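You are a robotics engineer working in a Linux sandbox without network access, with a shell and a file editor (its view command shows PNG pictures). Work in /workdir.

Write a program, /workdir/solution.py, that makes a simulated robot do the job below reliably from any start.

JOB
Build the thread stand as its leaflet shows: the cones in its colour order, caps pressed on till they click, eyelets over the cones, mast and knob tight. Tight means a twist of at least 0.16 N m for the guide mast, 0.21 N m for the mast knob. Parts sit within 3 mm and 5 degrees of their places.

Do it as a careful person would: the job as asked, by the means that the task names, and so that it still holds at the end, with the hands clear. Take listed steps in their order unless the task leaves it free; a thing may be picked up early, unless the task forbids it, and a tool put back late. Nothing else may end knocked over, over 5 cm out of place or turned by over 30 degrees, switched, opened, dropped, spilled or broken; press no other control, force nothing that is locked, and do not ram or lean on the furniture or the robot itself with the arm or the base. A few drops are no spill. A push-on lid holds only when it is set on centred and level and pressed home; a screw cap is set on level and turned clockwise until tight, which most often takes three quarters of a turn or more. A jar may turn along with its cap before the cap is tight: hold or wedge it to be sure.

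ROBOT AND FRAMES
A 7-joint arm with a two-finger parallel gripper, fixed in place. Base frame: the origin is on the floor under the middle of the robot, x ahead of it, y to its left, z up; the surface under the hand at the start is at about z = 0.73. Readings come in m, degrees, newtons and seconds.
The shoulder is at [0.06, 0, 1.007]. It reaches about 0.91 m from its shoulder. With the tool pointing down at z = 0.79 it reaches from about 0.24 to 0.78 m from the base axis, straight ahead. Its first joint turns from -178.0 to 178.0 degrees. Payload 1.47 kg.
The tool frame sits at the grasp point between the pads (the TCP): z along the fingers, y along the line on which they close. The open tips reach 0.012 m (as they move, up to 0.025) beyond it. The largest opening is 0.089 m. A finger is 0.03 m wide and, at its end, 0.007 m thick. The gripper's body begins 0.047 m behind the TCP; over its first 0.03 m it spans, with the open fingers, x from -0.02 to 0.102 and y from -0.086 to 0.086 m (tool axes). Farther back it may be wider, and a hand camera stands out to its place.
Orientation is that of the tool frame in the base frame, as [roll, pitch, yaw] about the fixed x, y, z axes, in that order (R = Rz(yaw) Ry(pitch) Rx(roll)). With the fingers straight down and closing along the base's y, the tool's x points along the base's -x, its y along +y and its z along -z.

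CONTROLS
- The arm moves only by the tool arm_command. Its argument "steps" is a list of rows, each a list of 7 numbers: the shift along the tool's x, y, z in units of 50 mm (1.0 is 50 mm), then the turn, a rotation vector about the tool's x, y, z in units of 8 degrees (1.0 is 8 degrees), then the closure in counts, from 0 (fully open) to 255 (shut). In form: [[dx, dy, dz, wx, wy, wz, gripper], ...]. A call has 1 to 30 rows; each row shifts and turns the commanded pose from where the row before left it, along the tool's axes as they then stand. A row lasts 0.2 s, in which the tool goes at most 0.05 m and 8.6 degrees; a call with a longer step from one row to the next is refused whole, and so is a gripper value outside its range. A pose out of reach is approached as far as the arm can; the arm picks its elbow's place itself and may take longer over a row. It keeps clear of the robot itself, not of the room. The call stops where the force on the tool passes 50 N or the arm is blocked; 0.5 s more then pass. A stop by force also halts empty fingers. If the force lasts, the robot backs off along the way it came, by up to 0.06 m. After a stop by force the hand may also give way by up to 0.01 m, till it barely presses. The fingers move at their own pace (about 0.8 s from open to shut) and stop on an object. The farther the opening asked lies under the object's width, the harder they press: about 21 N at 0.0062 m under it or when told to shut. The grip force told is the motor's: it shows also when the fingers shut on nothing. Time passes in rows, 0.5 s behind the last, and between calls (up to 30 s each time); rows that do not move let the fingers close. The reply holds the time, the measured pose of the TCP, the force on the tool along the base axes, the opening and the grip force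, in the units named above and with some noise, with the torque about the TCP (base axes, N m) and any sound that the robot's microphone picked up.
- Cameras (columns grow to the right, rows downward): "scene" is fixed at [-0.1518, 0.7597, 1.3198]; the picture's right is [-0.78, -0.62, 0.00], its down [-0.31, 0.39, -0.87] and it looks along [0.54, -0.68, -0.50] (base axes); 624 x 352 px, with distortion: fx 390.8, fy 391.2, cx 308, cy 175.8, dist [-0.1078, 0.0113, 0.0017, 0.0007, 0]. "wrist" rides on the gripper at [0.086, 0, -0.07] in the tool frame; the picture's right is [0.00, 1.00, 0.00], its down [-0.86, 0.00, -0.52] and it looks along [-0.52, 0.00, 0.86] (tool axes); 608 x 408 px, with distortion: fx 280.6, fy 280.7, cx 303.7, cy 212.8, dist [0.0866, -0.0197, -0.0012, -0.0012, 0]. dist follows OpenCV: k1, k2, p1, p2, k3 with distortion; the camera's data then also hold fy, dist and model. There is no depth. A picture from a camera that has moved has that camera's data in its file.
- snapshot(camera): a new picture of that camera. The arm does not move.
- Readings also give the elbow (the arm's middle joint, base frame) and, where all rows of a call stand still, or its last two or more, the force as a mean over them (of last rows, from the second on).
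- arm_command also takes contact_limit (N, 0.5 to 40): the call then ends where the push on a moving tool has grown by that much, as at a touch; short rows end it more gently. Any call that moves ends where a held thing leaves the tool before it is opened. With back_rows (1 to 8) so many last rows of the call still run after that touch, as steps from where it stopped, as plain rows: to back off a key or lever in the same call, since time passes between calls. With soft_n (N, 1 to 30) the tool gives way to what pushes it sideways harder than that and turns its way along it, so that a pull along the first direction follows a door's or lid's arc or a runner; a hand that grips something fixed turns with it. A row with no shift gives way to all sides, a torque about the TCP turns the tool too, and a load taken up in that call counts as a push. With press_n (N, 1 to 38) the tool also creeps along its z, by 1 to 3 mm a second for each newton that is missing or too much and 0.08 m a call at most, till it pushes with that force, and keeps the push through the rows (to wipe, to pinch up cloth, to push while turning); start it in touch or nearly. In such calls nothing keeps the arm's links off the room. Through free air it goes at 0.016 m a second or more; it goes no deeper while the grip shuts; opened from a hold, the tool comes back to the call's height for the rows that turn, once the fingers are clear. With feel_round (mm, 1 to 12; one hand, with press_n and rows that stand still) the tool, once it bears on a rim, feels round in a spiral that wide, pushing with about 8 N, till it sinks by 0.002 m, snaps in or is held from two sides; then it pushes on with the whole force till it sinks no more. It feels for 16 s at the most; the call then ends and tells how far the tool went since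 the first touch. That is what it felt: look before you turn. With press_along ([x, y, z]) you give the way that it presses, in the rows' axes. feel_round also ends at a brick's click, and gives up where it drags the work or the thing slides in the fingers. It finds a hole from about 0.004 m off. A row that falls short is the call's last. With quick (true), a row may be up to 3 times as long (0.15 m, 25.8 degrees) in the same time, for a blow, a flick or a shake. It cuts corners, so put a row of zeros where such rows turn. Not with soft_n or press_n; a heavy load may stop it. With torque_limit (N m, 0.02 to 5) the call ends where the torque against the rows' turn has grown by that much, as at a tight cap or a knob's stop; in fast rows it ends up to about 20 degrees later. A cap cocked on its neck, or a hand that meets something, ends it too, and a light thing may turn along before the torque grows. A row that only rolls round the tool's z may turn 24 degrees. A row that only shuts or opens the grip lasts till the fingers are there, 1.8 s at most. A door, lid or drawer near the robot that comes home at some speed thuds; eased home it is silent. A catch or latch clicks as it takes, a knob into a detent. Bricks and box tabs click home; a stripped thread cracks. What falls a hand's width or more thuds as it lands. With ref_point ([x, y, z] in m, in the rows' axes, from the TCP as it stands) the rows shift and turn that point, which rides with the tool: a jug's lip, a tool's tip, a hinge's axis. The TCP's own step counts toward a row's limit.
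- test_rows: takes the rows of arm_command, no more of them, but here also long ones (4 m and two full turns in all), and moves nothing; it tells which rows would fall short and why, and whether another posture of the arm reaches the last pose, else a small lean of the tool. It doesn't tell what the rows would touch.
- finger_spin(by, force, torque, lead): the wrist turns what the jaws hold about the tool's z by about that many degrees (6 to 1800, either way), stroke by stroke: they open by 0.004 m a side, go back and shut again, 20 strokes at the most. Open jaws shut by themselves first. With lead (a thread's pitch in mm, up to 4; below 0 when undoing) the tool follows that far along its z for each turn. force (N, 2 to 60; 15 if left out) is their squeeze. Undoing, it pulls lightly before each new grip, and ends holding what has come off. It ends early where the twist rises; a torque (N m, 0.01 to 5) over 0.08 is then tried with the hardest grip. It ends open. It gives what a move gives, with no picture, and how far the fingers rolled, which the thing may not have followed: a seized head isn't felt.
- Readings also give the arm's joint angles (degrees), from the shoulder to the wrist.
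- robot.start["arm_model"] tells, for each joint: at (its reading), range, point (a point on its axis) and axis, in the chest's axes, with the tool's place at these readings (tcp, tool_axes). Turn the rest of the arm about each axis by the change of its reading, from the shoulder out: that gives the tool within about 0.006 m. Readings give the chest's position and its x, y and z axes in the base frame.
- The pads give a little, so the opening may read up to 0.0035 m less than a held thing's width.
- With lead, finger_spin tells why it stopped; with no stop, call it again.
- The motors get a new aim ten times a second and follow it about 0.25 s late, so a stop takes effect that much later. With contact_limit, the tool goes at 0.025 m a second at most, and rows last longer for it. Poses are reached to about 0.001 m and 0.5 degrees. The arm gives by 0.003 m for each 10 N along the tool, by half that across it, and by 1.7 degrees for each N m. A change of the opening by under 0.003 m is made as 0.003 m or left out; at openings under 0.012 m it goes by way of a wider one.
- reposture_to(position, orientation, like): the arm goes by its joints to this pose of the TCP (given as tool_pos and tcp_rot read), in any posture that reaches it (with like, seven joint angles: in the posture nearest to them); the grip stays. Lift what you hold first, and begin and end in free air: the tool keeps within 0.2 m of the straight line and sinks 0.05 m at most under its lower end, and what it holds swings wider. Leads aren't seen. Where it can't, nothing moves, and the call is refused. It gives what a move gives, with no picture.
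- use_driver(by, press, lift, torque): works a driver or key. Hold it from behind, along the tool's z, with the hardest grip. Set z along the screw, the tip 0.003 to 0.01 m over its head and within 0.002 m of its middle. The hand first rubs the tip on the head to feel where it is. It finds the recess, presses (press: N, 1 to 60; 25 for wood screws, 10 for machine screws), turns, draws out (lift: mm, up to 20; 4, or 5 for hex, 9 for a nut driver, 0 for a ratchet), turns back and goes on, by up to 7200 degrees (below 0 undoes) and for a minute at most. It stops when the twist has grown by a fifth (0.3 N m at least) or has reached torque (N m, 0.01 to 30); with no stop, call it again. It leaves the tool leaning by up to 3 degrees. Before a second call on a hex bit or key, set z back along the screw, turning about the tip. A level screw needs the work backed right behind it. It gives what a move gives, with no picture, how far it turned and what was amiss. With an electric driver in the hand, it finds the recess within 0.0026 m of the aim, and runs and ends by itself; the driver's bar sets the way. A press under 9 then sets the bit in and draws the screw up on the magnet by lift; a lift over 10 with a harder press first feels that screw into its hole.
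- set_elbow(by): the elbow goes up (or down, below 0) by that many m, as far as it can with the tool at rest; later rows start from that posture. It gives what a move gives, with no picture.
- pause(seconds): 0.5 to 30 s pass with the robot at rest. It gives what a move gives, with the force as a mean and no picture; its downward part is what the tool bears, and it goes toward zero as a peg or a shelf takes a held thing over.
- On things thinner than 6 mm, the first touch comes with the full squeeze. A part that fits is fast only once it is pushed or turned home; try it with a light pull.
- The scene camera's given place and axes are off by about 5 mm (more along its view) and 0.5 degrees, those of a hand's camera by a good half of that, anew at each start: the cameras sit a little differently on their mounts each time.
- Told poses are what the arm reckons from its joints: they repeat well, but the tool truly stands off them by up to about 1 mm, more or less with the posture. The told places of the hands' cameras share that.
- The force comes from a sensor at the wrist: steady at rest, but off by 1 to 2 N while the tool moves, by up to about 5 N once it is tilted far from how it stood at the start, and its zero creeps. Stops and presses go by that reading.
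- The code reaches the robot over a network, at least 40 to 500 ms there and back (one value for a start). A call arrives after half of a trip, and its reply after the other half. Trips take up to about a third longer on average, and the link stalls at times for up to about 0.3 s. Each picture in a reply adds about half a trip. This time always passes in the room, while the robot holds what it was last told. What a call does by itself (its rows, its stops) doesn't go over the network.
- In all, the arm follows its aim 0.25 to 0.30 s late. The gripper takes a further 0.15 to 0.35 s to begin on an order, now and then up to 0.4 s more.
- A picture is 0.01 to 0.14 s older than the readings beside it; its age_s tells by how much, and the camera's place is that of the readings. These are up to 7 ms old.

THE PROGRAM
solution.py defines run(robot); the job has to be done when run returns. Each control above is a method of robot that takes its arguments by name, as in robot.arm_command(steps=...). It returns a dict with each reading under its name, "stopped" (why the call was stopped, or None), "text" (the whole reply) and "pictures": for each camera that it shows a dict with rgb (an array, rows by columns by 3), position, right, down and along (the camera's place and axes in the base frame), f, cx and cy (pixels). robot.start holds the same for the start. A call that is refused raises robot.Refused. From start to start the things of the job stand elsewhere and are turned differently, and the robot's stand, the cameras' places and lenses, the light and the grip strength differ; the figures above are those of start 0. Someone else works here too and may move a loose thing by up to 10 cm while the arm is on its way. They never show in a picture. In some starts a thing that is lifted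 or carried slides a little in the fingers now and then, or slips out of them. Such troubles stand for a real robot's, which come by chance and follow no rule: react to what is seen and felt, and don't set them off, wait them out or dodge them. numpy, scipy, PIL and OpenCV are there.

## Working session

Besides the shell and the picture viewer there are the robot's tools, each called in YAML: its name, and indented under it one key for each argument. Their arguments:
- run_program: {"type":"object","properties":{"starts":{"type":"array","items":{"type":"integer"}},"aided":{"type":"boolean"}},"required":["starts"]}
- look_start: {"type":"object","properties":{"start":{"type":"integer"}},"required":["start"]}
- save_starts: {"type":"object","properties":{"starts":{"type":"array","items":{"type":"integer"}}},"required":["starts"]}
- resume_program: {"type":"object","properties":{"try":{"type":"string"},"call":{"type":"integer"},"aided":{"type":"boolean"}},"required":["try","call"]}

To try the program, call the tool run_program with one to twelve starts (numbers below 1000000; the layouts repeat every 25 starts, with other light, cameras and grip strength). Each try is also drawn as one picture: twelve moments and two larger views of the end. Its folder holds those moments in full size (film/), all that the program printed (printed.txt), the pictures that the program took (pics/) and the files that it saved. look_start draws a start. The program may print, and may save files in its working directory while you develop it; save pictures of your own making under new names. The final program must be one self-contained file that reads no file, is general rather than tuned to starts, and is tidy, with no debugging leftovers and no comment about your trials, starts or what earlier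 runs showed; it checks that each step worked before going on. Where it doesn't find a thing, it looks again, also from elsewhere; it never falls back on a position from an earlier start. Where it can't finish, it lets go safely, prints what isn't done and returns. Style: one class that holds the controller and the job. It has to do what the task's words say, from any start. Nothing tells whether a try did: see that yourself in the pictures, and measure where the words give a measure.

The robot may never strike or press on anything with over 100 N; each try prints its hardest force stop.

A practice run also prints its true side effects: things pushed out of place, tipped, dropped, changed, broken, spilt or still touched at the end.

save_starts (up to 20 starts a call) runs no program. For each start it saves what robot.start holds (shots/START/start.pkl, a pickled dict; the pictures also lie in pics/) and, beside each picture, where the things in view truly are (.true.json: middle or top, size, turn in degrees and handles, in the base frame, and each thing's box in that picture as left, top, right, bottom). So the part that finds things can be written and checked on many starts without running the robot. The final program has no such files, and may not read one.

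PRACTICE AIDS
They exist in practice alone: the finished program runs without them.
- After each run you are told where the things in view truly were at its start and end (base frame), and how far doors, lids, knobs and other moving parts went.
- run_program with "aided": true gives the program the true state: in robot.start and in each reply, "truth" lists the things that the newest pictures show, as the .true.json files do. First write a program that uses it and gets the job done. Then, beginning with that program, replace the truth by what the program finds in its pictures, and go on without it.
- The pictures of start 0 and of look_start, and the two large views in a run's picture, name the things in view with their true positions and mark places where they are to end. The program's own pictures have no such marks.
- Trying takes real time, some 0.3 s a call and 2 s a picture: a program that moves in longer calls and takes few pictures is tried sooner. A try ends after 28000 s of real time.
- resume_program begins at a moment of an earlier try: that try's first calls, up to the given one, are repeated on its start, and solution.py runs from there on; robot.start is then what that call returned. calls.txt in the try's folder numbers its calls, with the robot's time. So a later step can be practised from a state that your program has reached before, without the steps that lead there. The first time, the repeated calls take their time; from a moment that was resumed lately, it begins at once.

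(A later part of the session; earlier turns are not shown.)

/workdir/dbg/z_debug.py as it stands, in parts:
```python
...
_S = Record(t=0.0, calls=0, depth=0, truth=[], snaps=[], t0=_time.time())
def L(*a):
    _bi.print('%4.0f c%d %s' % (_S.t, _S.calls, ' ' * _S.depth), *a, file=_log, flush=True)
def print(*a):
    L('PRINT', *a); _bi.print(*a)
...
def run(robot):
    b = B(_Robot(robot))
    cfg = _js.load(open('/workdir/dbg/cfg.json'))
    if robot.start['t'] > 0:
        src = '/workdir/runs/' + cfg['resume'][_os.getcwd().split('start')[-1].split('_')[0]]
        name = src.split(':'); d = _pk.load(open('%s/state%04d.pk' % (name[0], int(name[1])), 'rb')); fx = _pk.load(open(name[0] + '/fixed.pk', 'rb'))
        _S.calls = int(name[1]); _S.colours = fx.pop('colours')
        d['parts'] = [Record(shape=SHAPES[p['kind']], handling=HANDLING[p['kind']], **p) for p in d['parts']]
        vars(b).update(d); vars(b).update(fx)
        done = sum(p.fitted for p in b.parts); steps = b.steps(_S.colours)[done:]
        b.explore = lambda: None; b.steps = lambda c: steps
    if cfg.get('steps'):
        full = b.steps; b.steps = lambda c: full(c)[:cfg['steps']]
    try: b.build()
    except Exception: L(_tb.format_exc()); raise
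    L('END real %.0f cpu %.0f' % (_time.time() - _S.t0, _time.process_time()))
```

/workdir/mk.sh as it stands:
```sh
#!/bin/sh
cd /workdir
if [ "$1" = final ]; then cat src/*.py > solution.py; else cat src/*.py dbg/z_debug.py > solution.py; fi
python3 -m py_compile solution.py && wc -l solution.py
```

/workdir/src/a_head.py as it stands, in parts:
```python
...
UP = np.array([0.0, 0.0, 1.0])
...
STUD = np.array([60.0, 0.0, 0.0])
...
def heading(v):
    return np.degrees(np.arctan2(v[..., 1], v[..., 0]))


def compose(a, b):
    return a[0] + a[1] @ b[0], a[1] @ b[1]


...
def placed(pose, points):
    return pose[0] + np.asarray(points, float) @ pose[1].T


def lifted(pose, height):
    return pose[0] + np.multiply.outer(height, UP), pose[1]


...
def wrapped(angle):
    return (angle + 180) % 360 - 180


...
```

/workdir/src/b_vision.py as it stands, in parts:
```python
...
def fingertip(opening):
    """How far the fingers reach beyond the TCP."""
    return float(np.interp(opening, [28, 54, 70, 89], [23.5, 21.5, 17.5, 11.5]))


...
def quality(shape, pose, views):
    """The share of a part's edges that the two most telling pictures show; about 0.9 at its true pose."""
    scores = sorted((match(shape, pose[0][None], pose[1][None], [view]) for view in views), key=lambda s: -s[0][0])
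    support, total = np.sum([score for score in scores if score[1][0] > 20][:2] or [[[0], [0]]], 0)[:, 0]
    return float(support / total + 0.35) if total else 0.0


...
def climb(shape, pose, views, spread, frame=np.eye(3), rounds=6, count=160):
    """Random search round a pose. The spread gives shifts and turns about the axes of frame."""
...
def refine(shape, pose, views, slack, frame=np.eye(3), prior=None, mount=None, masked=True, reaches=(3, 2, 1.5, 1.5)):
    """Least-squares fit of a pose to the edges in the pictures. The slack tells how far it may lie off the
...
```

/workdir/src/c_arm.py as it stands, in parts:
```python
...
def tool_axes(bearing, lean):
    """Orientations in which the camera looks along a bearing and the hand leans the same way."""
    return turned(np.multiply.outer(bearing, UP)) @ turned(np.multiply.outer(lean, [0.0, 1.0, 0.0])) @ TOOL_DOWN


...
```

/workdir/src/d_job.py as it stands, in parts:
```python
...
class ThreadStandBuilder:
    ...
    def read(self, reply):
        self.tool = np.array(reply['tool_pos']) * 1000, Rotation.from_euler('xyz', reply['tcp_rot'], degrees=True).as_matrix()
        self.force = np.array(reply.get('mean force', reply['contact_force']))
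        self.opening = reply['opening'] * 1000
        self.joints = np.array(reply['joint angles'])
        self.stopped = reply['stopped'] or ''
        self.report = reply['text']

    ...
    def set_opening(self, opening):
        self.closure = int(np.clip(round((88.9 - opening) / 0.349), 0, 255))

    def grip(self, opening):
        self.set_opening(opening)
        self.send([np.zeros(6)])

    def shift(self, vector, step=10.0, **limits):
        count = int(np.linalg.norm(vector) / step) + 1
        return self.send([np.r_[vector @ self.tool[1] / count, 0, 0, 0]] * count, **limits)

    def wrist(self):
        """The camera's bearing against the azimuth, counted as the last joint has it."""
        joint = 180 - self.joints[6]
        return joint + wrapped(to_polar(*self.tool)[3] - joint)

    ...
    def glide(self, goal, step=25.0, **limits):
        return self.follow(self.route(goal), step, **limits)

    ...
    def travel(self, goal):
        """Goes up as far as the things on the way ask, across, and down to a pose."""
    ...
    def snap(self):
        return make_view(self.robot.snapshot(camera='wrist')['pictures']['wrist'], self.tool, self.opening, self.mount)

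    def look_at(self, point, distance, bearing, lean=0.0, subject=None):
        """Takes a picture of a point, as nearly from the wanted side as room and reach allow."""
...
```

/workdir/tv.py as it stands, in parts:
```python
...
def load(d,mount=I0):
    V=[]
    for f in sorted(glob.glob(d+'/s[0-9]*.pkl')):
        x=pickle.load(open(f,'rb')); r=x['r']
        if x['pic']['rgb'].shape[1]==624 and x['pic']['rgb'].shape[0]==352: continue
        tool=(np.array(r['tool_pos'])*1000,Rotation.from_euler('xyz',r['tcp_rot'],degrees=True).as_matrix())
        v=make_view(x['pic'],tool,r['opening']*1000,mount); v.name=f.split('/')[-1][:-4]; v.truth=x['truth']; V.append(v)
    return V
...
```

View /workdir/v/a.png

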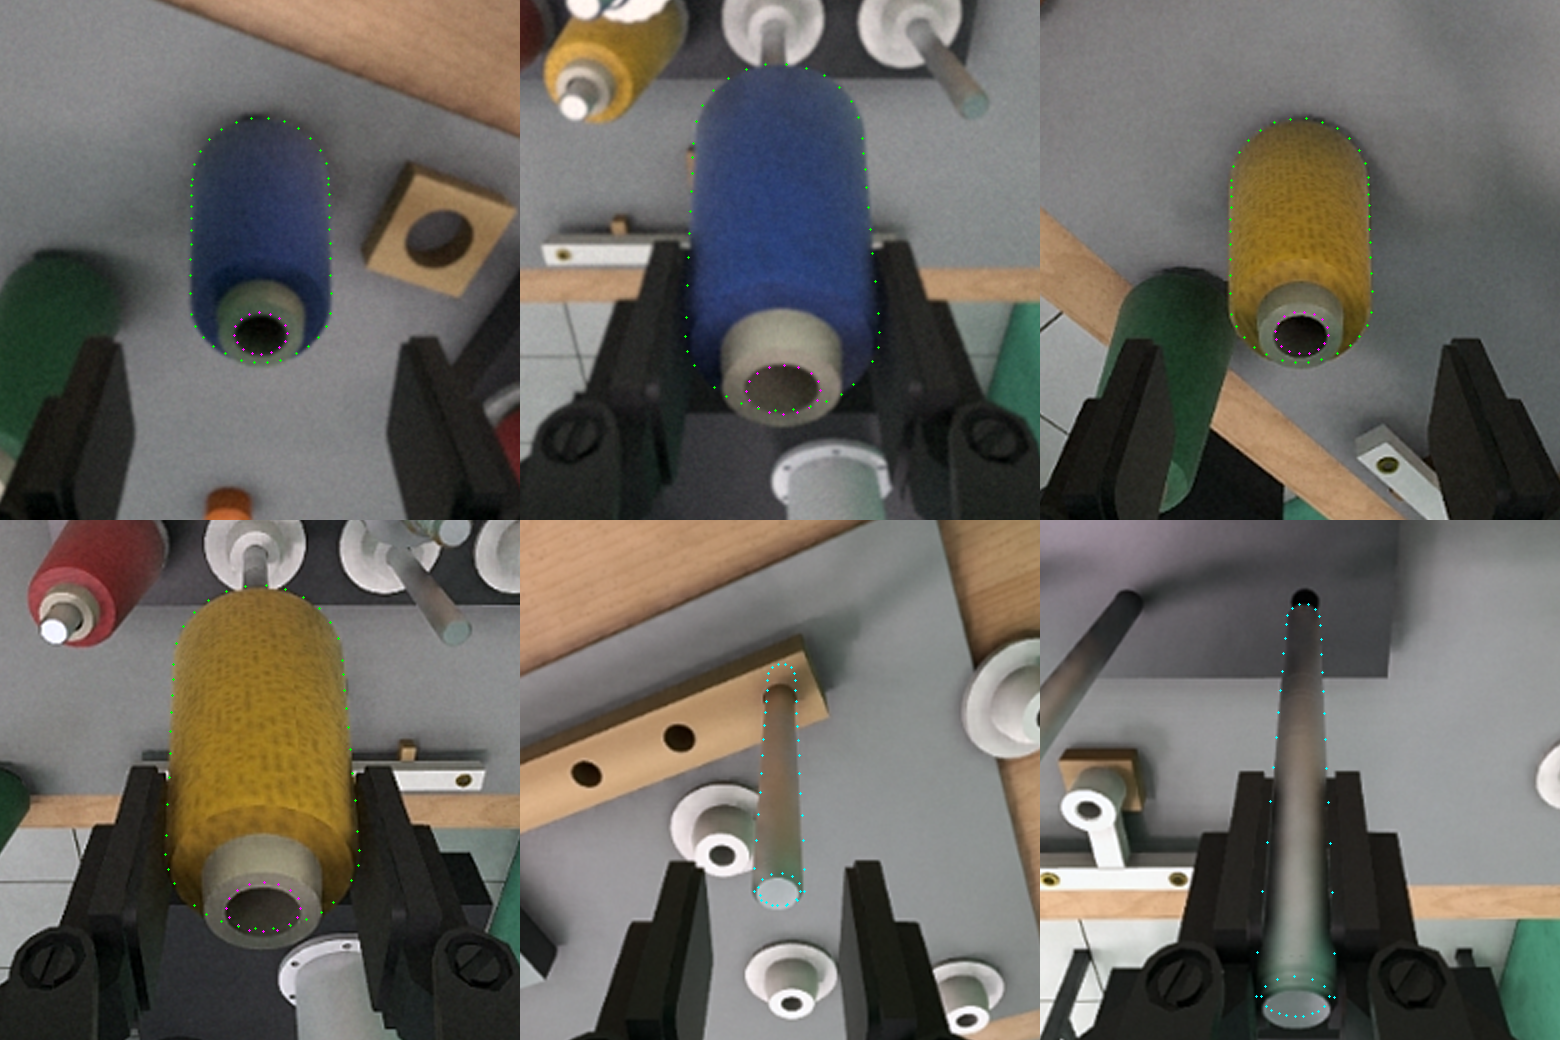

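```bash
cd /workdir; for r in 013_start8 013_start11 012_start20; do echo $r; grep -n "STEP knob\|STEP guide" runs/$r/log.txt | cut -c1-60; grep -B200 -A3 finger_spin runs/$r/log.txt | tail -24 | grep -v " 1r " | sed -E 's/ +/ /g' | cut -c1-250; done; tail -5 runs/013_start8/calls.txt; cat runs/013_start8/printed.txt | tail -3
```

```text
013_start8
460: 936 c525  === STEP guide [60.  0.  0.] real 1681 cpu 70
483: 968 c548  === STEP knob [60.  0.  0.] real 1721 cpu 71
1089 c656 peck knob miss off(tool) -0.19 -1.04 over rim -2.0
1092 c659 . 2r [601.8 99.4 998.5] F [ 0. -0.8 3. ] Tz 0.01 o29.2
1093 c660 . 4r [601.9 99.4 998.5] F [ 0.3 -0.7 1.3] Tz 0.01 o29.2 stopped in row 3: TOUCH
1093 c660 peck knob miss off(tool) 0.16 0.38 over rim -1.8
1097 c665 snap 99 [ 607. 99.7 1040.6] wrist 320 J [ -9 16 23 86 -6 79 -136]
1097 c665 hold knob moved [-0. 0.2 0.1] [0. 0. 0.] [ 607.5 99.6 1022. ] tilt 0.3 q0.94 sh0.72
1097 c665 aim [606.8 100.3 970.7] off(tool) 0.58 0.47
1099 c666 . 8r [ 606.3 100.3 1005.8] F [ 0.7 -0.3 0.2] Tz 0.0 o29.2
1101 c667 . 5r [606.2 100. 998.2] F [ 0.7 -0.5 0.9] Tz 0.01 o29.2
1102 c668 . 4r [607.5 100.2 992.7] F [ 5.4 0.3 -0.3] Tz 0.01 o29.2 stopped in row 3: TOUCH
1102 c668 peck knob ON off(tool) -1.17 0.17 over rim -7.7
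1105 c669 . 11r [607.3 100.3 992.2] F [ 3.8 0.8 -0.3] Tz 0.03 o29.2
1114 c674 . 11r [607.7 100.7 991. ] F [0.8 2.4 0.5] Tz 0.02 o29.6
1123 c679 . 11r [607.3 100.7 989.8] F [ 1.1 -0.2 0.7] Tz 0.0 o30.0
1132 c684 . 11r [607.5 100.5 989.1] F [0. 0.3 2.8] Tz -0.01 o30.0
1141 c689 . 11r [607.9 101.1 987.8] F [0.2 2.8 0.5] Tz 0.01 o29.6
1150 c694 . 11r [607.7 101. 987.1] F [0.9 1.8 2.1] Tz 0.04 o29.2
1160 c699 . 11r [607.5 100.7 985.6] F [0.5 2.2 0.6] Tz 0.04 o29.2
1168 c704 . 11r [607.8 100.9 984.5] F [1.2 1.9 0.6] Tz -0.02 o29.6
1176 c709 . 11r [607.4 99.7 983.8] F [ 0.8 -0.6 0.4] Tz -0.05 o30.0 stopped in row 4: the torque grew by the amount asked
1190 c710 . finger_spin [607.9 101.1 983.3] F [ 0.9 -0.6 0.5] Tz 0.01 o45.1 fingers rolled: 22.0 strokes: 2 stopped: the twist at the wrist rose to the torque asked for
1191 c712 snap 100 [ 607.8 101.2 1028.3] wrist 233 J [ 2 16 10 87 -3 78 -51]
1191 c712 sits knob True [607. 99.6 968.8] tilt 0.0 q0.87
1191 c712 PRINT The thread stand is built.
013_start11
351: 793 c416  === STEP guide [60.  0.  0.] real 1412 cpu 65
394: 853 c460  === STEP knob [60.  0.  0.] real 1504 cpu 66
1277 c751 aim [463.3 465.7 970.9] off(tool) 0.51 1.31
1280 c752 . 8r [ 462.1 465.7 1007.5] F [ 0.1 0.5 -0.4] Tz 0.02 o30.0
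1282 c753 . 5r [463. 465.3 998.5] F [0.6 0.3 1.1] Tz 0.02 o30.0
1284 c754 . 4r [463.1 465.3 998.1] F [ 1.5 -0.2 0.5] Tz 0.01 o30.0 stopped in row 2: TOUCH
1284 c754 peck knob miss off(tool) -0.60 -0.57 over rim -2.7
1284 c755 snap 98 [463.1 465.3 998.1] wrist 316 J [ 24 34 39 72 -21 81 -125]
1284 c755 hold knob moved [-0.2 0. -0. ] [-0. -0. 0.] [464.1 465.2 979.2] tilt 0.2 q0.97 sh0.76
1284 c755 peck knob miss off(tool) -0.78 -0.56 over rim -2.6
1286 c757 . 2r [462.5 465.8 999. ] F [-0.7 0.8 1.6] Tz 0.01 o30.0
1288 c758 . 4r [463.6 464.7 993.5] F [2.4 0.6 0.1] Tz 0.01 o30.0 stopped in row 3: TOUCH
1288 c758 peck knob ON off(tool) -1.22 -1.20 over rim -7.2
1291 c759 . 11r [464.3 464.6 992.7] F [ 2.2 -1.9 0.2] Tz 0.05 o30.0
1301 c764 . 11r [464.7 465. 991.5] F [-1.2 3.2 -0.5] Tz 0.02 o30.0
1312 c769 . 11r [464.4 464.5 990.7] F [ 1.1 -2.3 -0.3] Tz 0.04 o29.7
1322 c774 . 11r [464.6 465. 989.5] F [-0.8 1. -0.2] Tz 0.01 o29.1
1332 c779 . 11r [464.5 465.3 988.7] F [-0.2 0.9 1.9] Tz 0.03 o29.1
1343 c784 . 11r [464.8 464.9 987. ] F [-2.2 0.4 -0.5] Tz 0.04 o29.7
1353 c789 . 11r [464.3 464.6 985.8] F [-0.3 0.9 -0.5] Tz -0.01 o30.0
1364 c794 . 11r [464.3 464.6 985.3] F [ 1.6 -2.1 0.1] Tz -0.02 o29.7
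1373 c799 . 11r [464.1 464.8 984.7] F [ 0.1 1.3 -0.4] Tz -0.03 o29.1 stopped in row 4: the torque grew by the amount asked
1386 c800 . finger_spin [464.2 465.1 984.7] F [ 0.2 0.2 -0.6] Tz 0.01 o44.0 fingers rolled: 11.0 strokes: 2 stopped: the twist at the wrist rose to the torque asked for
1387 c802 snap 99 [ 464.1 464.6 1028.7] wrist 242 J [ 32 32 26 66 -13 85 -54]
1387 c802 sits knob True [463.9 464.5 968.9] tilt 0.0 q0.99
1387 c802 PRINT The thread stand is built.
012_start20
373: 819 c473  === STEP guide [60.  0.  0.] real 1546 cpu 56
395: 856 c497  === STEP knob [60.  0.  0.] real 1621 cpu 57
 923 c530 snap 90 [540.2 117.8 815.5] wrist 76 J [ -7 20 21 120 -9 44 110]
 923 c530 examine knob True [90] [538.8 117.6 751.3] tilt 0.0 q1.00 cpu 0.1
 923 c530 plan knob cost 0.4 pick [493.1 13.8 770.1 77. 0. 0. ] place [622.2 53.6 988.2 311.4 0. -0. ] lift 0.0 lean 0 open 47 cpu 0.1
 927 c532 . 11r [539. 117.6 769.6] F [ 0.3 -0.9 -1. ] Tz 0.01 o47.3
 930 c534 took knob o29.9 grasp [-0. 0. 29.5]
 942 c538 snap 91 [ 428.9 500. 1041.2] wrist 312 J [ 22 43 60 60 -36 94 -115]
 942 c538 hold knob moved [-0.1 0.1 0.4] [-0. 0.1 0. ] [ 429.1 500.2 1022.3] tilt 0.2 q0.98 sh0.73
 942 c538 aim [429.1 500.5 971.3] off(tool) 0.38 -0.14
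 945 c540 . 6r [429.5 500.4 997.9] F [-0.2 -0.8 -1. ] Tz 0.01 o29.9
 947 c541 . 4r [429.3 500.2 994.5] F [-0.4 -1.3 -0.4] Tz 0.01 o29.9 stopped in row 3: TOUCH
 947 c541 peck knob ON off(tool) -0.43 -0.20 over rim -6.7
 950 c542 . 11r [429.1 500.3 993.6] F [ 0.7 -1.4 -1. ] Tz 0.03 o29.9
 959 c547 . 11r [429.3 500.2 992.8] F [ 0.2 -4.7 0.5] Tz 0.02 o29.9
 969 c552 . 11r [429.8 499.7 991.4] F [-0.4 -1.7 -0.9] Tz 0.01 o29.7
 978 c557 . 11r [429.1 500. 990.6] F [ 0. -1. -0.2] Tz 0.01 o28.8
 988 c562 . 11r [429.2 500.1 989.1] F [ 0.3 -1.1 -0.8] Tz 0.01 o29.7
 998 c567 . 11r [429.5 500.4 988.3] F [ 0.1 -1.6 -0.4] Tz 0.03 o29.9
1008 c572 . 11r [429.3 500.3 987.1] F [ 0.4 -1.7 -0.6] Tz -0.02 o29.9
1017 c577 . 11r [429.1 500.3 986.1] F [-0.9 -0.9 -0.7] Tz 0.04 o29.7
1025 c582 . 11r [428.9 500.3 985.6] F [ 0.3 -1.4 0.2] Tz -0.02 o28.8 stopped in row 4: the torque grew by the amount asked
1037 c583 . finger_spin [429.1 499.9 985.7] F [ 0. -1. -0.9] Tz 0.01 o44.4 fingers rolled: 10.0 strokes: 2 stopped: the twist at the wrist rose to the torque asked for
1039 c585 snap 92 [ 428.9 500.1 1030.6] wrist 236 J [ 26 38 46 63 -26 88 -43]
1039 c585 sits knob True [429.4 500.7 969.3] tilt 0.0 q0.96
1039 c585 PRINT The thread stand is built.
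709 1175.6 s arm_command
710 1189.5 s finger_spin
711 1190.9 s arm_command
712 1190.9 s snapshot
713 1192.0 s arm_command
The thread stand is built.
```

```bash
cd /workdir; python3 - <<'E'
import pickle
for r in ('012_start20','013_start8','013_start11'):
    S=pickle.load(open(f'runs/{r}/snaps.pk','rb'))
    for x in (S[0],S[-2],S[-1]):
        print(r,[t for t in x['truth'] if 'guide' in t['name']])
E
sed -n 574,584p runs/012_start20/calls.txt; ls runs/012_start20 | grep -v "^p0" | tr '\n' ' '
```

```text
012_start20 [{'name': 'thread guide', 'centre': [0.288, 0.359, 0.761], 'size': [0.256, 0.083, 0.02], 'yaw': -45.0, 'tilt': 0, 'foot_top_z': [0.751, 0.771]}]
012_start20 [{'name': 'thread guide', 'centre': [0.41, 0.481, 0.945], 'size': [0.256, 0.083, 0.02], 'yaw': -46.0, 'tilt': 3, 'foot_top_z': [0.933, 0.958]}]
012_start20 [{'name': 'thread guide', 'centre': [0.409, 0.482, 0.946], 'size': [0.256, 0.083, 0.02], 'yaw': -48.0, 'tilt': 0, 'foot_top_z': [0.936, 0.956]}]
013_start8 [{'name': 'thread guide', 'centre': [0.407, 0.1, 0.761], 'size': [0.256, 0.083, 0.02], 'yaw': -90.0, 'tilt': 0, 'foot_top_z': [0.751, 0.771]}]
013_start8 [{'name': 'thread guide', 'centre': [0.58, 0.101, 0.945], 'size': [0.256, 0.083, 0.02], 'yaw': -92.0, 'tilt': 3, 'foot_top_z': [0.932, 0.959]}]
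013_start8 [{'name': 'thread guide', 'centre': [0.581, 0.105, 0.946], 'size': [0.256, 0.083, 0.02], 'yaw': -102.0, 'tilt': 0, 'foot_top_z': [0.936, 0.956]}]
013_start11 [{'name': 'thread guide', 'centre': [0.324, 0.324, 0.761], 'size': [0.256, 0.083, 0.02], 'yaw': -45.0, 'tilt': 0, 'foot_top_z': [0.751, 0.771]}]
013_start11 [{'name': 'thread guide', 'centre': [0.445, 0.445, 0.945], 'size': [0.256, 0.083, 0.02], 'yaw': -45.0, 'tilt': 3, 'foot_top_z': [0.932, 0.958]}]
013_start11 [{'name': 'thread guide', 'centre': [0.444, 0.447, 0.946], 'size': [0.256, 0.083, 0.02], 'yaw': -51.0, 'tilt': 0, 'foot_top_z': [0.936, 0.956]}]
574 1011.7 s arm_command
575 1012.5 s arm_command
576 1013.9 s arm_command
577 1016.9 s arm_command
578 1018.2 s arm_command
579 1021.2 s arm_command
580 1022.1 s arm_command
581 1023.4 s arm_command
582 1024.8 s arm_command
583 1037.3 s finger_spin
584 1038.8 s arm_command
calls.txt film film.png fixed.pk log.txt pics printed.txt snaps.pk solution.py state0030.pk state0075.pk state0094.pk state0114.pk state0133.pk state0152.pk state0170.pk state0192.pk state0228.pk state0261.pk state0278.pk state0303.pk state0329.pk state0361.pk state0391.pk state0418.pk state0445.pk state0473.pk state0497.pk 
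```

```bash
cd /workdir; python3 - <<'E'
s=open('dbg/z_debug.py').read()
s=s.replace("""        vars(b).update(d); vars(b).update(fx)
""","""        vars(b).update(d); vars(b).update(fx); b.read(robot.start)
        if cfg.get('exp'):
            try: exec(open('/workdir/dbg/' + cfg['exp']).read(), dict(globals(), b=b))
            except Exception: L(_tb.format_exc())
            return
""")
open('dbg/z_debug.py','w').write(s)
E
cat > dbg/e1.py <<'E'
b.closure=255
def gy():
    b.robot.snapshot(camera='scene')
    t=[t for t in _S.truth if 'guide' in t['name']]
    return (t[0]['yaw'],t[0]['tilt']) if t else None
def turn(a,n=1,lead=1,**k):
    r=b.robot.arm_command(steps=[[0,0,lead*a/360*1.25/50,0,0,a/8,255]]*n,**k); b.read(r); return r
w0=b.wrist()
def show(tag,r):
    L('X',tag,'turn %.1f'%(w0-b.wrist()),'Tz %.3f'%r['torque'][2],'F',b.force,'z %.1f'%b.tool[0][2],gy(),b.stopped[:40])
r=turn(15,2); show('fast',r)
for i in range(40):
    r=turn(4); show('slow',r)
    if abs(r['torque'][2])>0.30: break
r=b.robot.pause(seconds=3); b.read(r); show('pause',r)
for i in range(14):
    r=turn(-4); show('back',r)
r=turn(6,12,torque_limit=0.25); show('again',r)
r=b.robot.pause(seconds=1); b.read(r); show('pause',r)
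r=turn(-6,8); show('back',r)
r=turn(24,4,torque_limit=0.2); show('fastagain',r)
r=b.robot.pause(seconds=1); b.read(r); show('pause',r)
E
echo '{"resume":{"20":"012_start20:497","8":"013_start8:548"},"exp":"e1.py"}' > dbg/cfg.json; ./mk.sh
```

```text
1581 solution.py
```

resume_program:
  try: "012_start20"
  call: 581
  aided: true

```text
start 20: the program ran to its end; ended at 1025 s after 2 calls; force stops 0; side effects: cones knob is still touched; picture: runs/014_start20/film.png
truly, at the start (base frame, m): spool pin middle [0.577, 0.363, 0.81], turned -45.0 degrees; cone seat middle [0.556, 0.288, 0.751], turned 77.0 degrees; red thread cone middle [0.173, 0.626, 0.791], turned -45.0 degrees; spool pin middle [0.61, 0.331, 0.81], turned -45.0 degrees; cone seat middle [0.692, 0.327, 0.749], turned 57.0 degrees; yellow thread cone middle [0.17, 0.764, 0.791], turned -45.0 degrees; spool pin middle [0.642, 0.298, 0.81], turned -45.0 degrees; cone seat middle [0.715, 0.206, 0.751], turned -178.0 degrees; blue thread cone middle [0.237, 0.697, 0.791], turned -45.0 degrees; spool pin middle [0.675, 0.266, 0.81], turned -45.0 degrees; cone seat middle [0.523, 0.044, 0.751], turned 22.0 degrees; green thread cone middle [0.106, 0.693, 0.791], turned -45.0 degrees; thread guide middle [0.288, 0.359, 0.761], turned -45.0 degrees; spool cap middle [0.207, 0.552, 0.748], turned 164.0 degrees; spool cap middle [0.145, 0.571, 0.748], turned -159.0 degrees; spool cap middle [0.044, 0.554, 0.748], turned 127.0 degrees
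truly, at the end (base frame, m): cone seat middle [0.306, 0.539, 0.776], turned 121.0 degrees; red thread cone middle [0.307, 0.538, 0.82], turned -56.0 degrees; yellow thread cone middle [0.36, 0.486, 0.82], turned -79.0 degrees; cone seat middle [0.414, 0.431, 0.776], turned -116.0 degrees; blue thread cone middle [0.413, 0.43, 0.82], turned -61.0 degrees; cone seat middle [0.36, 0.485, 0.776], turned 61.0 degrees; green thread cone middle [0.467, 0.377, 0.82], turned -88.0 degrees; thread guide middle [0.41, 0.482, 0.946], turned -47.0 degrees; spool cap middle [0.306, 0.538, 0.883], turned 159.0 degrees; spool cap middle [0.467, 0.377, 0.883], turned 174.0 degrees; spool cap middle [0.36, 0.485, 0.883], turned 112.0 degrees; spool cap middle [0.414, 0.431, 0.883], turned -41.0 degrees; guide mast middle [0.429, 0.5, 0.867], turned -31.0 degrees; mast knob middle [0.429, 0.5, 0.967], turned 139.0 degrees; thread stand base middle [0.401, 0.472, 0.757], turned -45.0 degrees; thread stand leaflet middle [0.586, 0.605, 0.863], turned -48.0 degrees
```

```bash
cd /workdir; cat runs/014_start20/log.txt | cut -c1-200 | head -20
```

```text
1024 c499  Traceback (most recent call last):
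  File "solution.py", line 1572, in run
    try: exec(open('/workdir/dbg/' + cfg['exp']).read(), dict(globals(), b=b))
         ~~~~^^^^^^^^^^^^^^^^^^^^^^^^^^^^^^^^^^^^^^^^^^^^^^^^^^^^^^^^^^^^^^^^^
  File "<string>", line 11, in <module>
  File "<string>", line 10, in show
  File "<string>", line 3, in gy
  File "solution.py", line 1501, in call
    if name == 'snapshot': _S.pic = r['pictures']['wrist']
                                    ~~~~~~~~~~~~~^^^^^^^^^
KeyError: 'wrist'
```

```bash
cd /workdir; sed -i "s/_S.pic = r\['pictures'\]\['wrist'\]/_S.pic = r['pictures'][kw['camera']]/" dbg/z_debug.py; ./mk.sh
```

```text
1581 solution.py
```

resume_program:
  try: "012_start20"
  call: 581
  aided: true

```text
start 20: the program ran to its end; ended at 1068 s after 62 calls; force stops 0; side effects: cones knob is still touched; picture: runs/015_start20/film.png
truly, at the start (base frame, m): spool pin middle [0.577, 0.363, 0.81], turned -45.0 degrees; cone seat middle [0.556, 0.288, 0.751], turned 77.0 degrees; red thread cone middle [0.173, 0.626, 0.791], turned -45.0 degrees; spool pin middle [0.61, 0.331, 0.81], turned -45.0 degrees; cone seat middle [0.692, 0.327, 0.749], turned 57.0 degrees; yellow thread cone middle [0.17, 0.764, 0.791], turned -45.0 degrees; spool pin middle [0.642, 0.298, 0.81], turned -45.0 degrees; cone seat middle [0.715, 0.206, 0.751], turned -178.0 degrees; blue thread cone middle [0.237, 0.697, 0.791], turned -45.0 degrees; spool pin middle [0.675, 0.266, 0.81], turned -45.0 degrees; cone seat middle [0.523, 0.044, 0.751], turned 22.0 degrees; green thread cone middle [0.106, 0.693, 0.791], turned -45.0 degrees; thread guide middle [0.288, 0.359, 0.761], turned -45.0 degrees; spool cap middle [0.207, 0.552, 0.748], turned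 164.0 degrees; spool cap middle [0.145, 0.571, 0.748], turned -159.0 degrees; spool cap middle [0.044, 0.554, 0.748], turned 127.0 degrees
truly, at the end (base frame, m): cone seat middle [0.307, 0.539, 0.776], turned 121.0 degrees; red thread cone middle [0.307, 0.538, 0.82], turned -56.0 degrees; yellow thread cone middle [0.36, 0.486, 0.82], turned -79.0 degrees; cone seat middle [0.414, 0.431, 0.776], turned -116.0 degrees; blue thread cone middle [0.413, 0.43, 0.82], turned -61.0 degrees; cone seat middle [0.36, 0.485, 0.776], turned 61.0 degrees; green thread cone middle [0.468, 0.377, 0.82], turned -88.0 degrees; thread guide middle [0.41, 0.481, 0.946], turned -45.0 degrees; spool cap middle [0.306, 0.539, 0.883], turned 159.0 degrees; spool cap middle [0.467, 0.377, 0.883], turned 174.0 degrees; spool cap middle [0.36, 0.485, 0.883], turned 112.0 degrees; spool cap middle [0.414, 0.431, 0.883], turned -41.0 degrees; guide mast middle [0.429, 0.5, 0.867], turned -29.0 degrees; mast knob middle [0.429, 0.5, 0.967], turned 96.0 degrees; thread stand base middle [0.401, 0.472, 0.757], turned -45.0 degrees; thread stand leaflet middle [0.586, 0.605, 0.863], turned -48.0 degrees
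```

```bash
cd /workdir; grep -E " X |Trace|Error" runs/015_start20/log.txt | sed -E 's/ +/ /g' | cut -c1-200
```

```text
1024 c499 X fast turn 30.0 Tz -0.020 F [-0.1 -1.3 -0.7] z 985.4 (-47.0, 0) 
1026 c501 X slow turn 34.1 Tz 0.040 F [ 0.2 -1.7 -0.5] z 985.4 (-47.0, 0) 
1027 c503 X slow turn 38.2 Tz 0.060 F [ 0.2 -1.4 -0.3] z 985.4 (-47.0, 0) 
1028 c505 X slow turn 41.8 Tz 0.080 F [-0.4 -1.3 -0.9] z 985.4 (-47.0, 0) 
1029 c507 X slow turn 46.2 Tz 0.080 F [-0.8 -1.1 -0.6] z 985.4 (-47.0, 0) 
1030 c509 X slow turn 50.0 Tz 0.130 F [-0.3 -1.4 -0.5] z 985.3 (-47.0, 0) 
1031 c511 X slow turn 53.8 Tz 0.140 F [-0.1 -1.4 -0.6] z 985.3 (-47.0, 0) 
1033 c513 X slow turn 57.6 Tz 0.180 F [-0.2 -1.6 -0.4] z 985.3 (-47.0, 0) 
1034 c515 X slow turn 61.5 Tz 0.240 F [ 0.3 -1.4 -0.5] z 985.3 (-47.0, 0) 
1035 c517 X slow turn 65.5 Tz 0.280 F [-1.7 -0.9 -0.7] z 985.3 (-48.0, 0) 
1036 c519 X slow turn 69.5 Tz 0.350 F [-0.2 -0.9 -0.5] z 985.3 (-48.0, 0) 
1040 c521 X pause turn 69.9 Tz 0.120 F [-0. -1.2 -0.5] z 985.3 (-48.0, 0) 
1041 c523 X back turn 66.8 Tz -0.230 F [-0.4 -0.8 -0.6] z 985.3 (-45.0, 0) 
1042 c525 X back turn 62.8 Tz -0.230 F [-0.5 -1.6 -0.2] z 985.3 (-41.0, 0) 
1044 c527 X back turn 58.6 Tz -0.190 F [-0.3 -1.4 -0.4] z 985.3 (-38.0, 0) 
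1045 c529 X back turn 54.5 Tz -0.160 F [-0.4 -1.7 -0.9] z 985.3 (-34.0, 0) 
1046 c531 X back turn 50.5 Tz -0.130 F [-0.4 -1.9 -0.5] z 985.3 (-30.0, 0) 
1047 c533 X back turn 46.5 Tz -0.080 F [-0.2 -1.4 -0.8] z 985.3 (-26.0, 0) 
1048 c535 X back turn 42.3 Tz -0.030 F [-0.5 -1.8 -0.9] z 985.3 (-22.0, 0) 
1049 c537 X back turn 38.2 Tz 0.030 F [-0.6 -2.6 -0.6] z 985.3 (-18.0, 0) 
1051 c539 X back turn 34.1 Tz 0.010 F [-1.1 -2.7 -0.7] z 985.3 (-14.0, 0) 
1052 c541 X back turn 30.3 Tz 0.000 F [-1. -2.3 -0.8] z 985.4 (-10.0, 0) 
1053 c543 X back turn 26.1 Tz 0.010 F [ 0.1 -1.7 -0.5] z 985.4 (-6.0, 0) 
1054 c545 X back turn 22.1 Tz 0.010 F [ 0. -1.9 -0.2] z 985.4 (-2.0, 0) 
1055 c547 X back turn 18.3 Tz 0.000 F [-0.2 -1.4 -0.6] z 985.4 (2.0, 0) 
1056 c549 X back turn 14.1 Tz -0.010 F [-0.5 -2.4 -0.7] z 985.4 (6.0, 0) 
1059 c551 X again turn 60.9 Tz -0.220 F [-0.2 -1.1 -0.4] z 985.3 (-40.0, 0) stopped in row 9: the torque grew by the
1061 c553 X pause turn 60.5 Tz -0.090 F [-0.1 -1.3 -0.4] z 985.3 (-41.0, 0) 
1064 c555 X back turn 12.5 Tz 0.040 F [ 0. -1.3 -0.8] z 985.4 (7.0, 0) 
1066 c557 X fastagain turn 73.1 Tz -0.040 F [ 0.7 -0.9 -0.5] z 985.2 (-45.0, 0) stopped in row 4: the torque grew by the
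1067 c559 X pause turn 73.0 Tz -0.020 F [ 0.4 -0.7 -0.5] z 985.2 (-45.0, 0) 
```

```bash
cd /workdir
cat > dbg/e2.py <<'E'
b.closure=255
def gy():
    b.robot.snapshot(camera='scene')
    t=[t for t in _S.truth if 'guide' in t['name']]
    return (t[0]['yaw'],t[0]['tilt']) if t else None
def turn(a,n=1,lead=1,**k):
    r=b.robot.arm_command(steps=[[0,0,lead*a/360*1.25/50,0,0,a/8,255]]*n,**k); b.read(r); return r
w0=b.wrist()
def show(tag,r):
    L('X',tag,'Tz %.3f'%r['torque'][2],'F',b.force,'z %.1f'%b.tool[0][2],gy(),' | '.join(l for l in r['text'].split('\n') if l.startswith(('stopped','fingers','heard','strokes'))))
r=turn(15,3); show('fast',r)
top=b.tool
def spin(T):
    r=b.robot.finger_spin(by=300,force=20,torque=T,lead=1.25); b.read(r); b.set_opening(44); show('spin %.2f'%T,r)
spin(0.28); spin(0.28)
b.shift(UP*45,12); b.snap()
for p in b.parts:
    if p.kind=='knob': p.pose=compose(b.base,(STUD+UP*193,np.eye(3)))
guide=[p for p in b.parts if p.kind=='guide'][0]
goal=compose(b.base,(STUD+UP*173,np.eye(3)))
def yaw():
    vs=[b.look_at(placed(goal,(-60,0,13)),230,heading(b.base[1][:,0])+180)]
    pose=climb(guide.shape,goal,vs,[0,3,0,0,0,5]); pose=refine(guide.shape,pose,vs,[1,1,1,.5,.5,3])
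    L('X yaw %.2f'%wrapped(heading(pose[1][:,0])-heading(goal[1][:,0])),pose[0]-goal[0],'q%.2f'%quality(guide.shape,pose,vs),'base %.2f'%heading(goal[1][:,0]),gy())
def square(dx):
    at=placed(goal,(-60+dx,100,13+fingertip(18)-9)); R=tool_axes(heading(b.base[1][:,0])+90,0.0)
    b.set_opening(50); b.travel((at+UP*30,R)); b.glide((at,R),5,contact_limit=4); b.grip(0)
    r=b.robot.pause(seconds=1); b.read(r); show('squared o%.1f'%b.opening,r); b.grip(45); b.shift(UP*30)
yaw(); square(0); yaw(); square(-7); yaw(); square(0); yaw()
b.set_opening(46); b.travel(lifted(top,30)); b.glide(top,5)
for T in (0.28,0.4,0.5,0.6,0.8,1.0,1.4,2.0):
    spin(T)
    if 'crack' in b.report: break
b.shift(UP*45,12)
E
echo '{"resume":{"20":"012_start20:497","8":"013_start8:548"},"exp":"e2.py"}' > dbg/cfg.json; ./mk.sh
```

```text
1581 solution.py
```

resume_program:
  try: "012_start20"
  call: 581
  aided: true

```text
start 20: the program ran to its end; ended at 1312 s after 68 calls; force stops 0; side effects: none; picture: runs/016_start20/film.png
truly, at the start (base frame, m): spool pin middle [0.577, 0.363, 0.81], turned -45.0 degrees; cone seat middle [0.556, 0.288, 0.751], turned 77.0 degrees; red thread cone middle [0.173, 0.626, 0.791], turned -45.0 degrees; spool pin middle [0.61, 0.331, 0.81], turned -45.0 degrees; cone seat middle [0.692, 0.327, 0.749], turned 57.0 degrees; yellow thread cone middle [0.17, 0.764, 0.791], turned -45.0 degrees; spool pin middle [0.642, 0.298, 0.81], turned -45.0 degrees; cone seat middle [0.715, 0.206, 0.751], turned -178.0 degrees; blue thread cone middle [0.237, 0.697, 0.791], turned -45.0 degrees; spool pin middle [0.675, 0.266, 0.81], turned -45.0 degrees; cone seat middle [0.523, 0.044, 0.751], turned 22.0 degrees; green thread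 cone middle [0.106, 0.693, 0.791], turned -45.0 degrees; thread guide middle [0.288, 0.359, 0.761], turned -45.0 degrees; spool cap middle [0.207, 0.552, 0.748], turned 164.0 degrees; spool cap middle [0.145, 0.571, 0.748], turned -159.0 degrees; spool cap middle [0.044, 0.554, 0.748], turned 127.0 degrees
truly, at the end (base frame, m): cone seat middle [0.307, 0.539, 0.776], turned 121.0 degrees; red thread cone middle [0.307, 0.538, 0.82], turned -56.0 degrees; cone seat middle [0.467, 0.377, 0.776], turned 168.0 degrees; yellow thread cone middle [0.36, 0.486, 0.82], turned -79.0 degrees; cone seat middle [0.414, 0.431, 0.776], turned -116.0 degrees; blue thread cone middle [0.413, 0.43, 0.82], turned -61.0 degrees; cone seat middle [0.36, 0.485, 0.776], turned 61.0 degrees; green thread cone middle [0.467, 0.377, 0.82], turned -89.0 degrees; thread guide middle [0.409, 0.482, 0.946], turned -48.0 degrees; spool cap middle [0.306, 0.538, 0.883], turned 159.0 degrees; spool cap middle [0.467, 0.377, 0.883], turned 174.0 degrees; spool cap middle [0.36, 0.485, 0.883], turned 112.0 degrees; spool cap middle [0.414, 0.43, 0.883], turned -41.0 degrees; guide mast middle [0.429, 0.5, 0.867], turned -31.0 degrees; mast knob middle [0.429, 0.5, 0.967], turned 86.0 degrees; thread stand base middle [0.401, 0.472, 0.757], turned -45.0 degrees
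```

```bash
cd /workdir; grep -E " X |Trace|Error" runs/016_start20/log.txt | sed -E 's/ +/ /g' | cut -c1-220
```

```text
1025 c499 X fast Tz 0.070 F [ 0.2 -1. -0.4] z 985.4 (-47.0, 0) 
1038 c501 X spin 0.28 Tz 0.010 F [ 0.1 -0.8 -0.6] z 985.4 (-46.0, 0) fingers rolled: 11.0 | strokes: 2 | stopped: the twist at the wrist rose to the torque asked for
1050 c503 X spin 0.28 Tz 0.020 F [ 0.2 -0.9 -0.8] z 985.6 (-47.0, 0) fingers rolled: 1.0 | strokes: 2 | stopped: the twist at the wrist rose to the torque asked for
1057 c509 X yaw -2.32 [ 0.4 0.8 -1. ] q0.60 base 45.02 (-47.0, 0)
1069 c515 X squared o18.0 Tz -0.050 F [ 2.9 -0.9 -0.5] z 967.0 (-46.0, 0) 
1077 c521 X yaw -0.53 [ 0.8 0.1 -0.8] q0.61 base 45.02 (-46.0, 0)
1088 c527 X squared o18.7 Tz 0.550 F [ 4.9 0.3 -0.4] z 966.1 (-43.0, 0) 
1096 c533 X yaw 2.26 [ 0.5 0.1 -0.9] q0.59 base 45.02 (-43.0, 0)
1107 c539 X squared o18.0 Tz 0.030 F [-2.7 -1.5 -0.6] z 966.1 (-45.0, 0) 
1116 c545 X yaw 0.40 [ 0.6 0.4 -0.9] q0.61 base 45.02 (-45.0, 0)
1136 c550 X spin 0.28 Tz 0.010 F [ 0.4 -0.6 -0.7] z 985.6 (-48.0, 0) fingers rolled: 1.0 | strokes: 2 | stopped: the twist at the wrist rose to the torque asked for
1149 c552 X spin 0.40 Tz 0.000 F [ 0.5 -1.2 -0.9] z 985.9 (-48.0, 0) fingers rolled: 21.0 | strokes: 2 | stopped: the twist at the wrist rose to the torque asked for
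1172 c554 X spin 0.50 Tz 0.020 F [ 0.6 -0.4 -0.8] z 985.4 (-48.0, 0) fingers rolled: 300.0 | strokes: 3
1204 c556 X spin 0.60 Tz 0.020 F [ 0. -0.9 -0.7] z 985.7 (-48.0, 0) fingers rolled: 300.0 | strokes: 4
1226 c558 X spin 0.80 Tz 0.020 F [ 0.3 -1.2 -0.7] z 985.6 (-48.0, 0) fingers rolled: 300.0 | strokes: 3
1254 c560 X spin 1.00 Tz 0.020 F [ 0.9 -1.1 -0.8] z 986.0 (-48.0, 0) fingers rolled: 300.0 | strokes: 3
1282 c562 X spin 1.40 Tz 0.030 F [ 0.3 -1.2 -1.1] z 985.5 (-48.0, 0) fingers rolled: 102.0 | strokes: 4 | stopped: it turns too hard, or the strokes slip, at about 0.47 N m
1310 c564 X spin 2.00 Tz 0.020 F [ 0.2 -0.8 -0.9] z 985.8 (-48.0, 0) fingers rolled: 146.0 | strokes: 4 | stopped: it turns too hard, or the strokes slip, at about 0.49 N m
```

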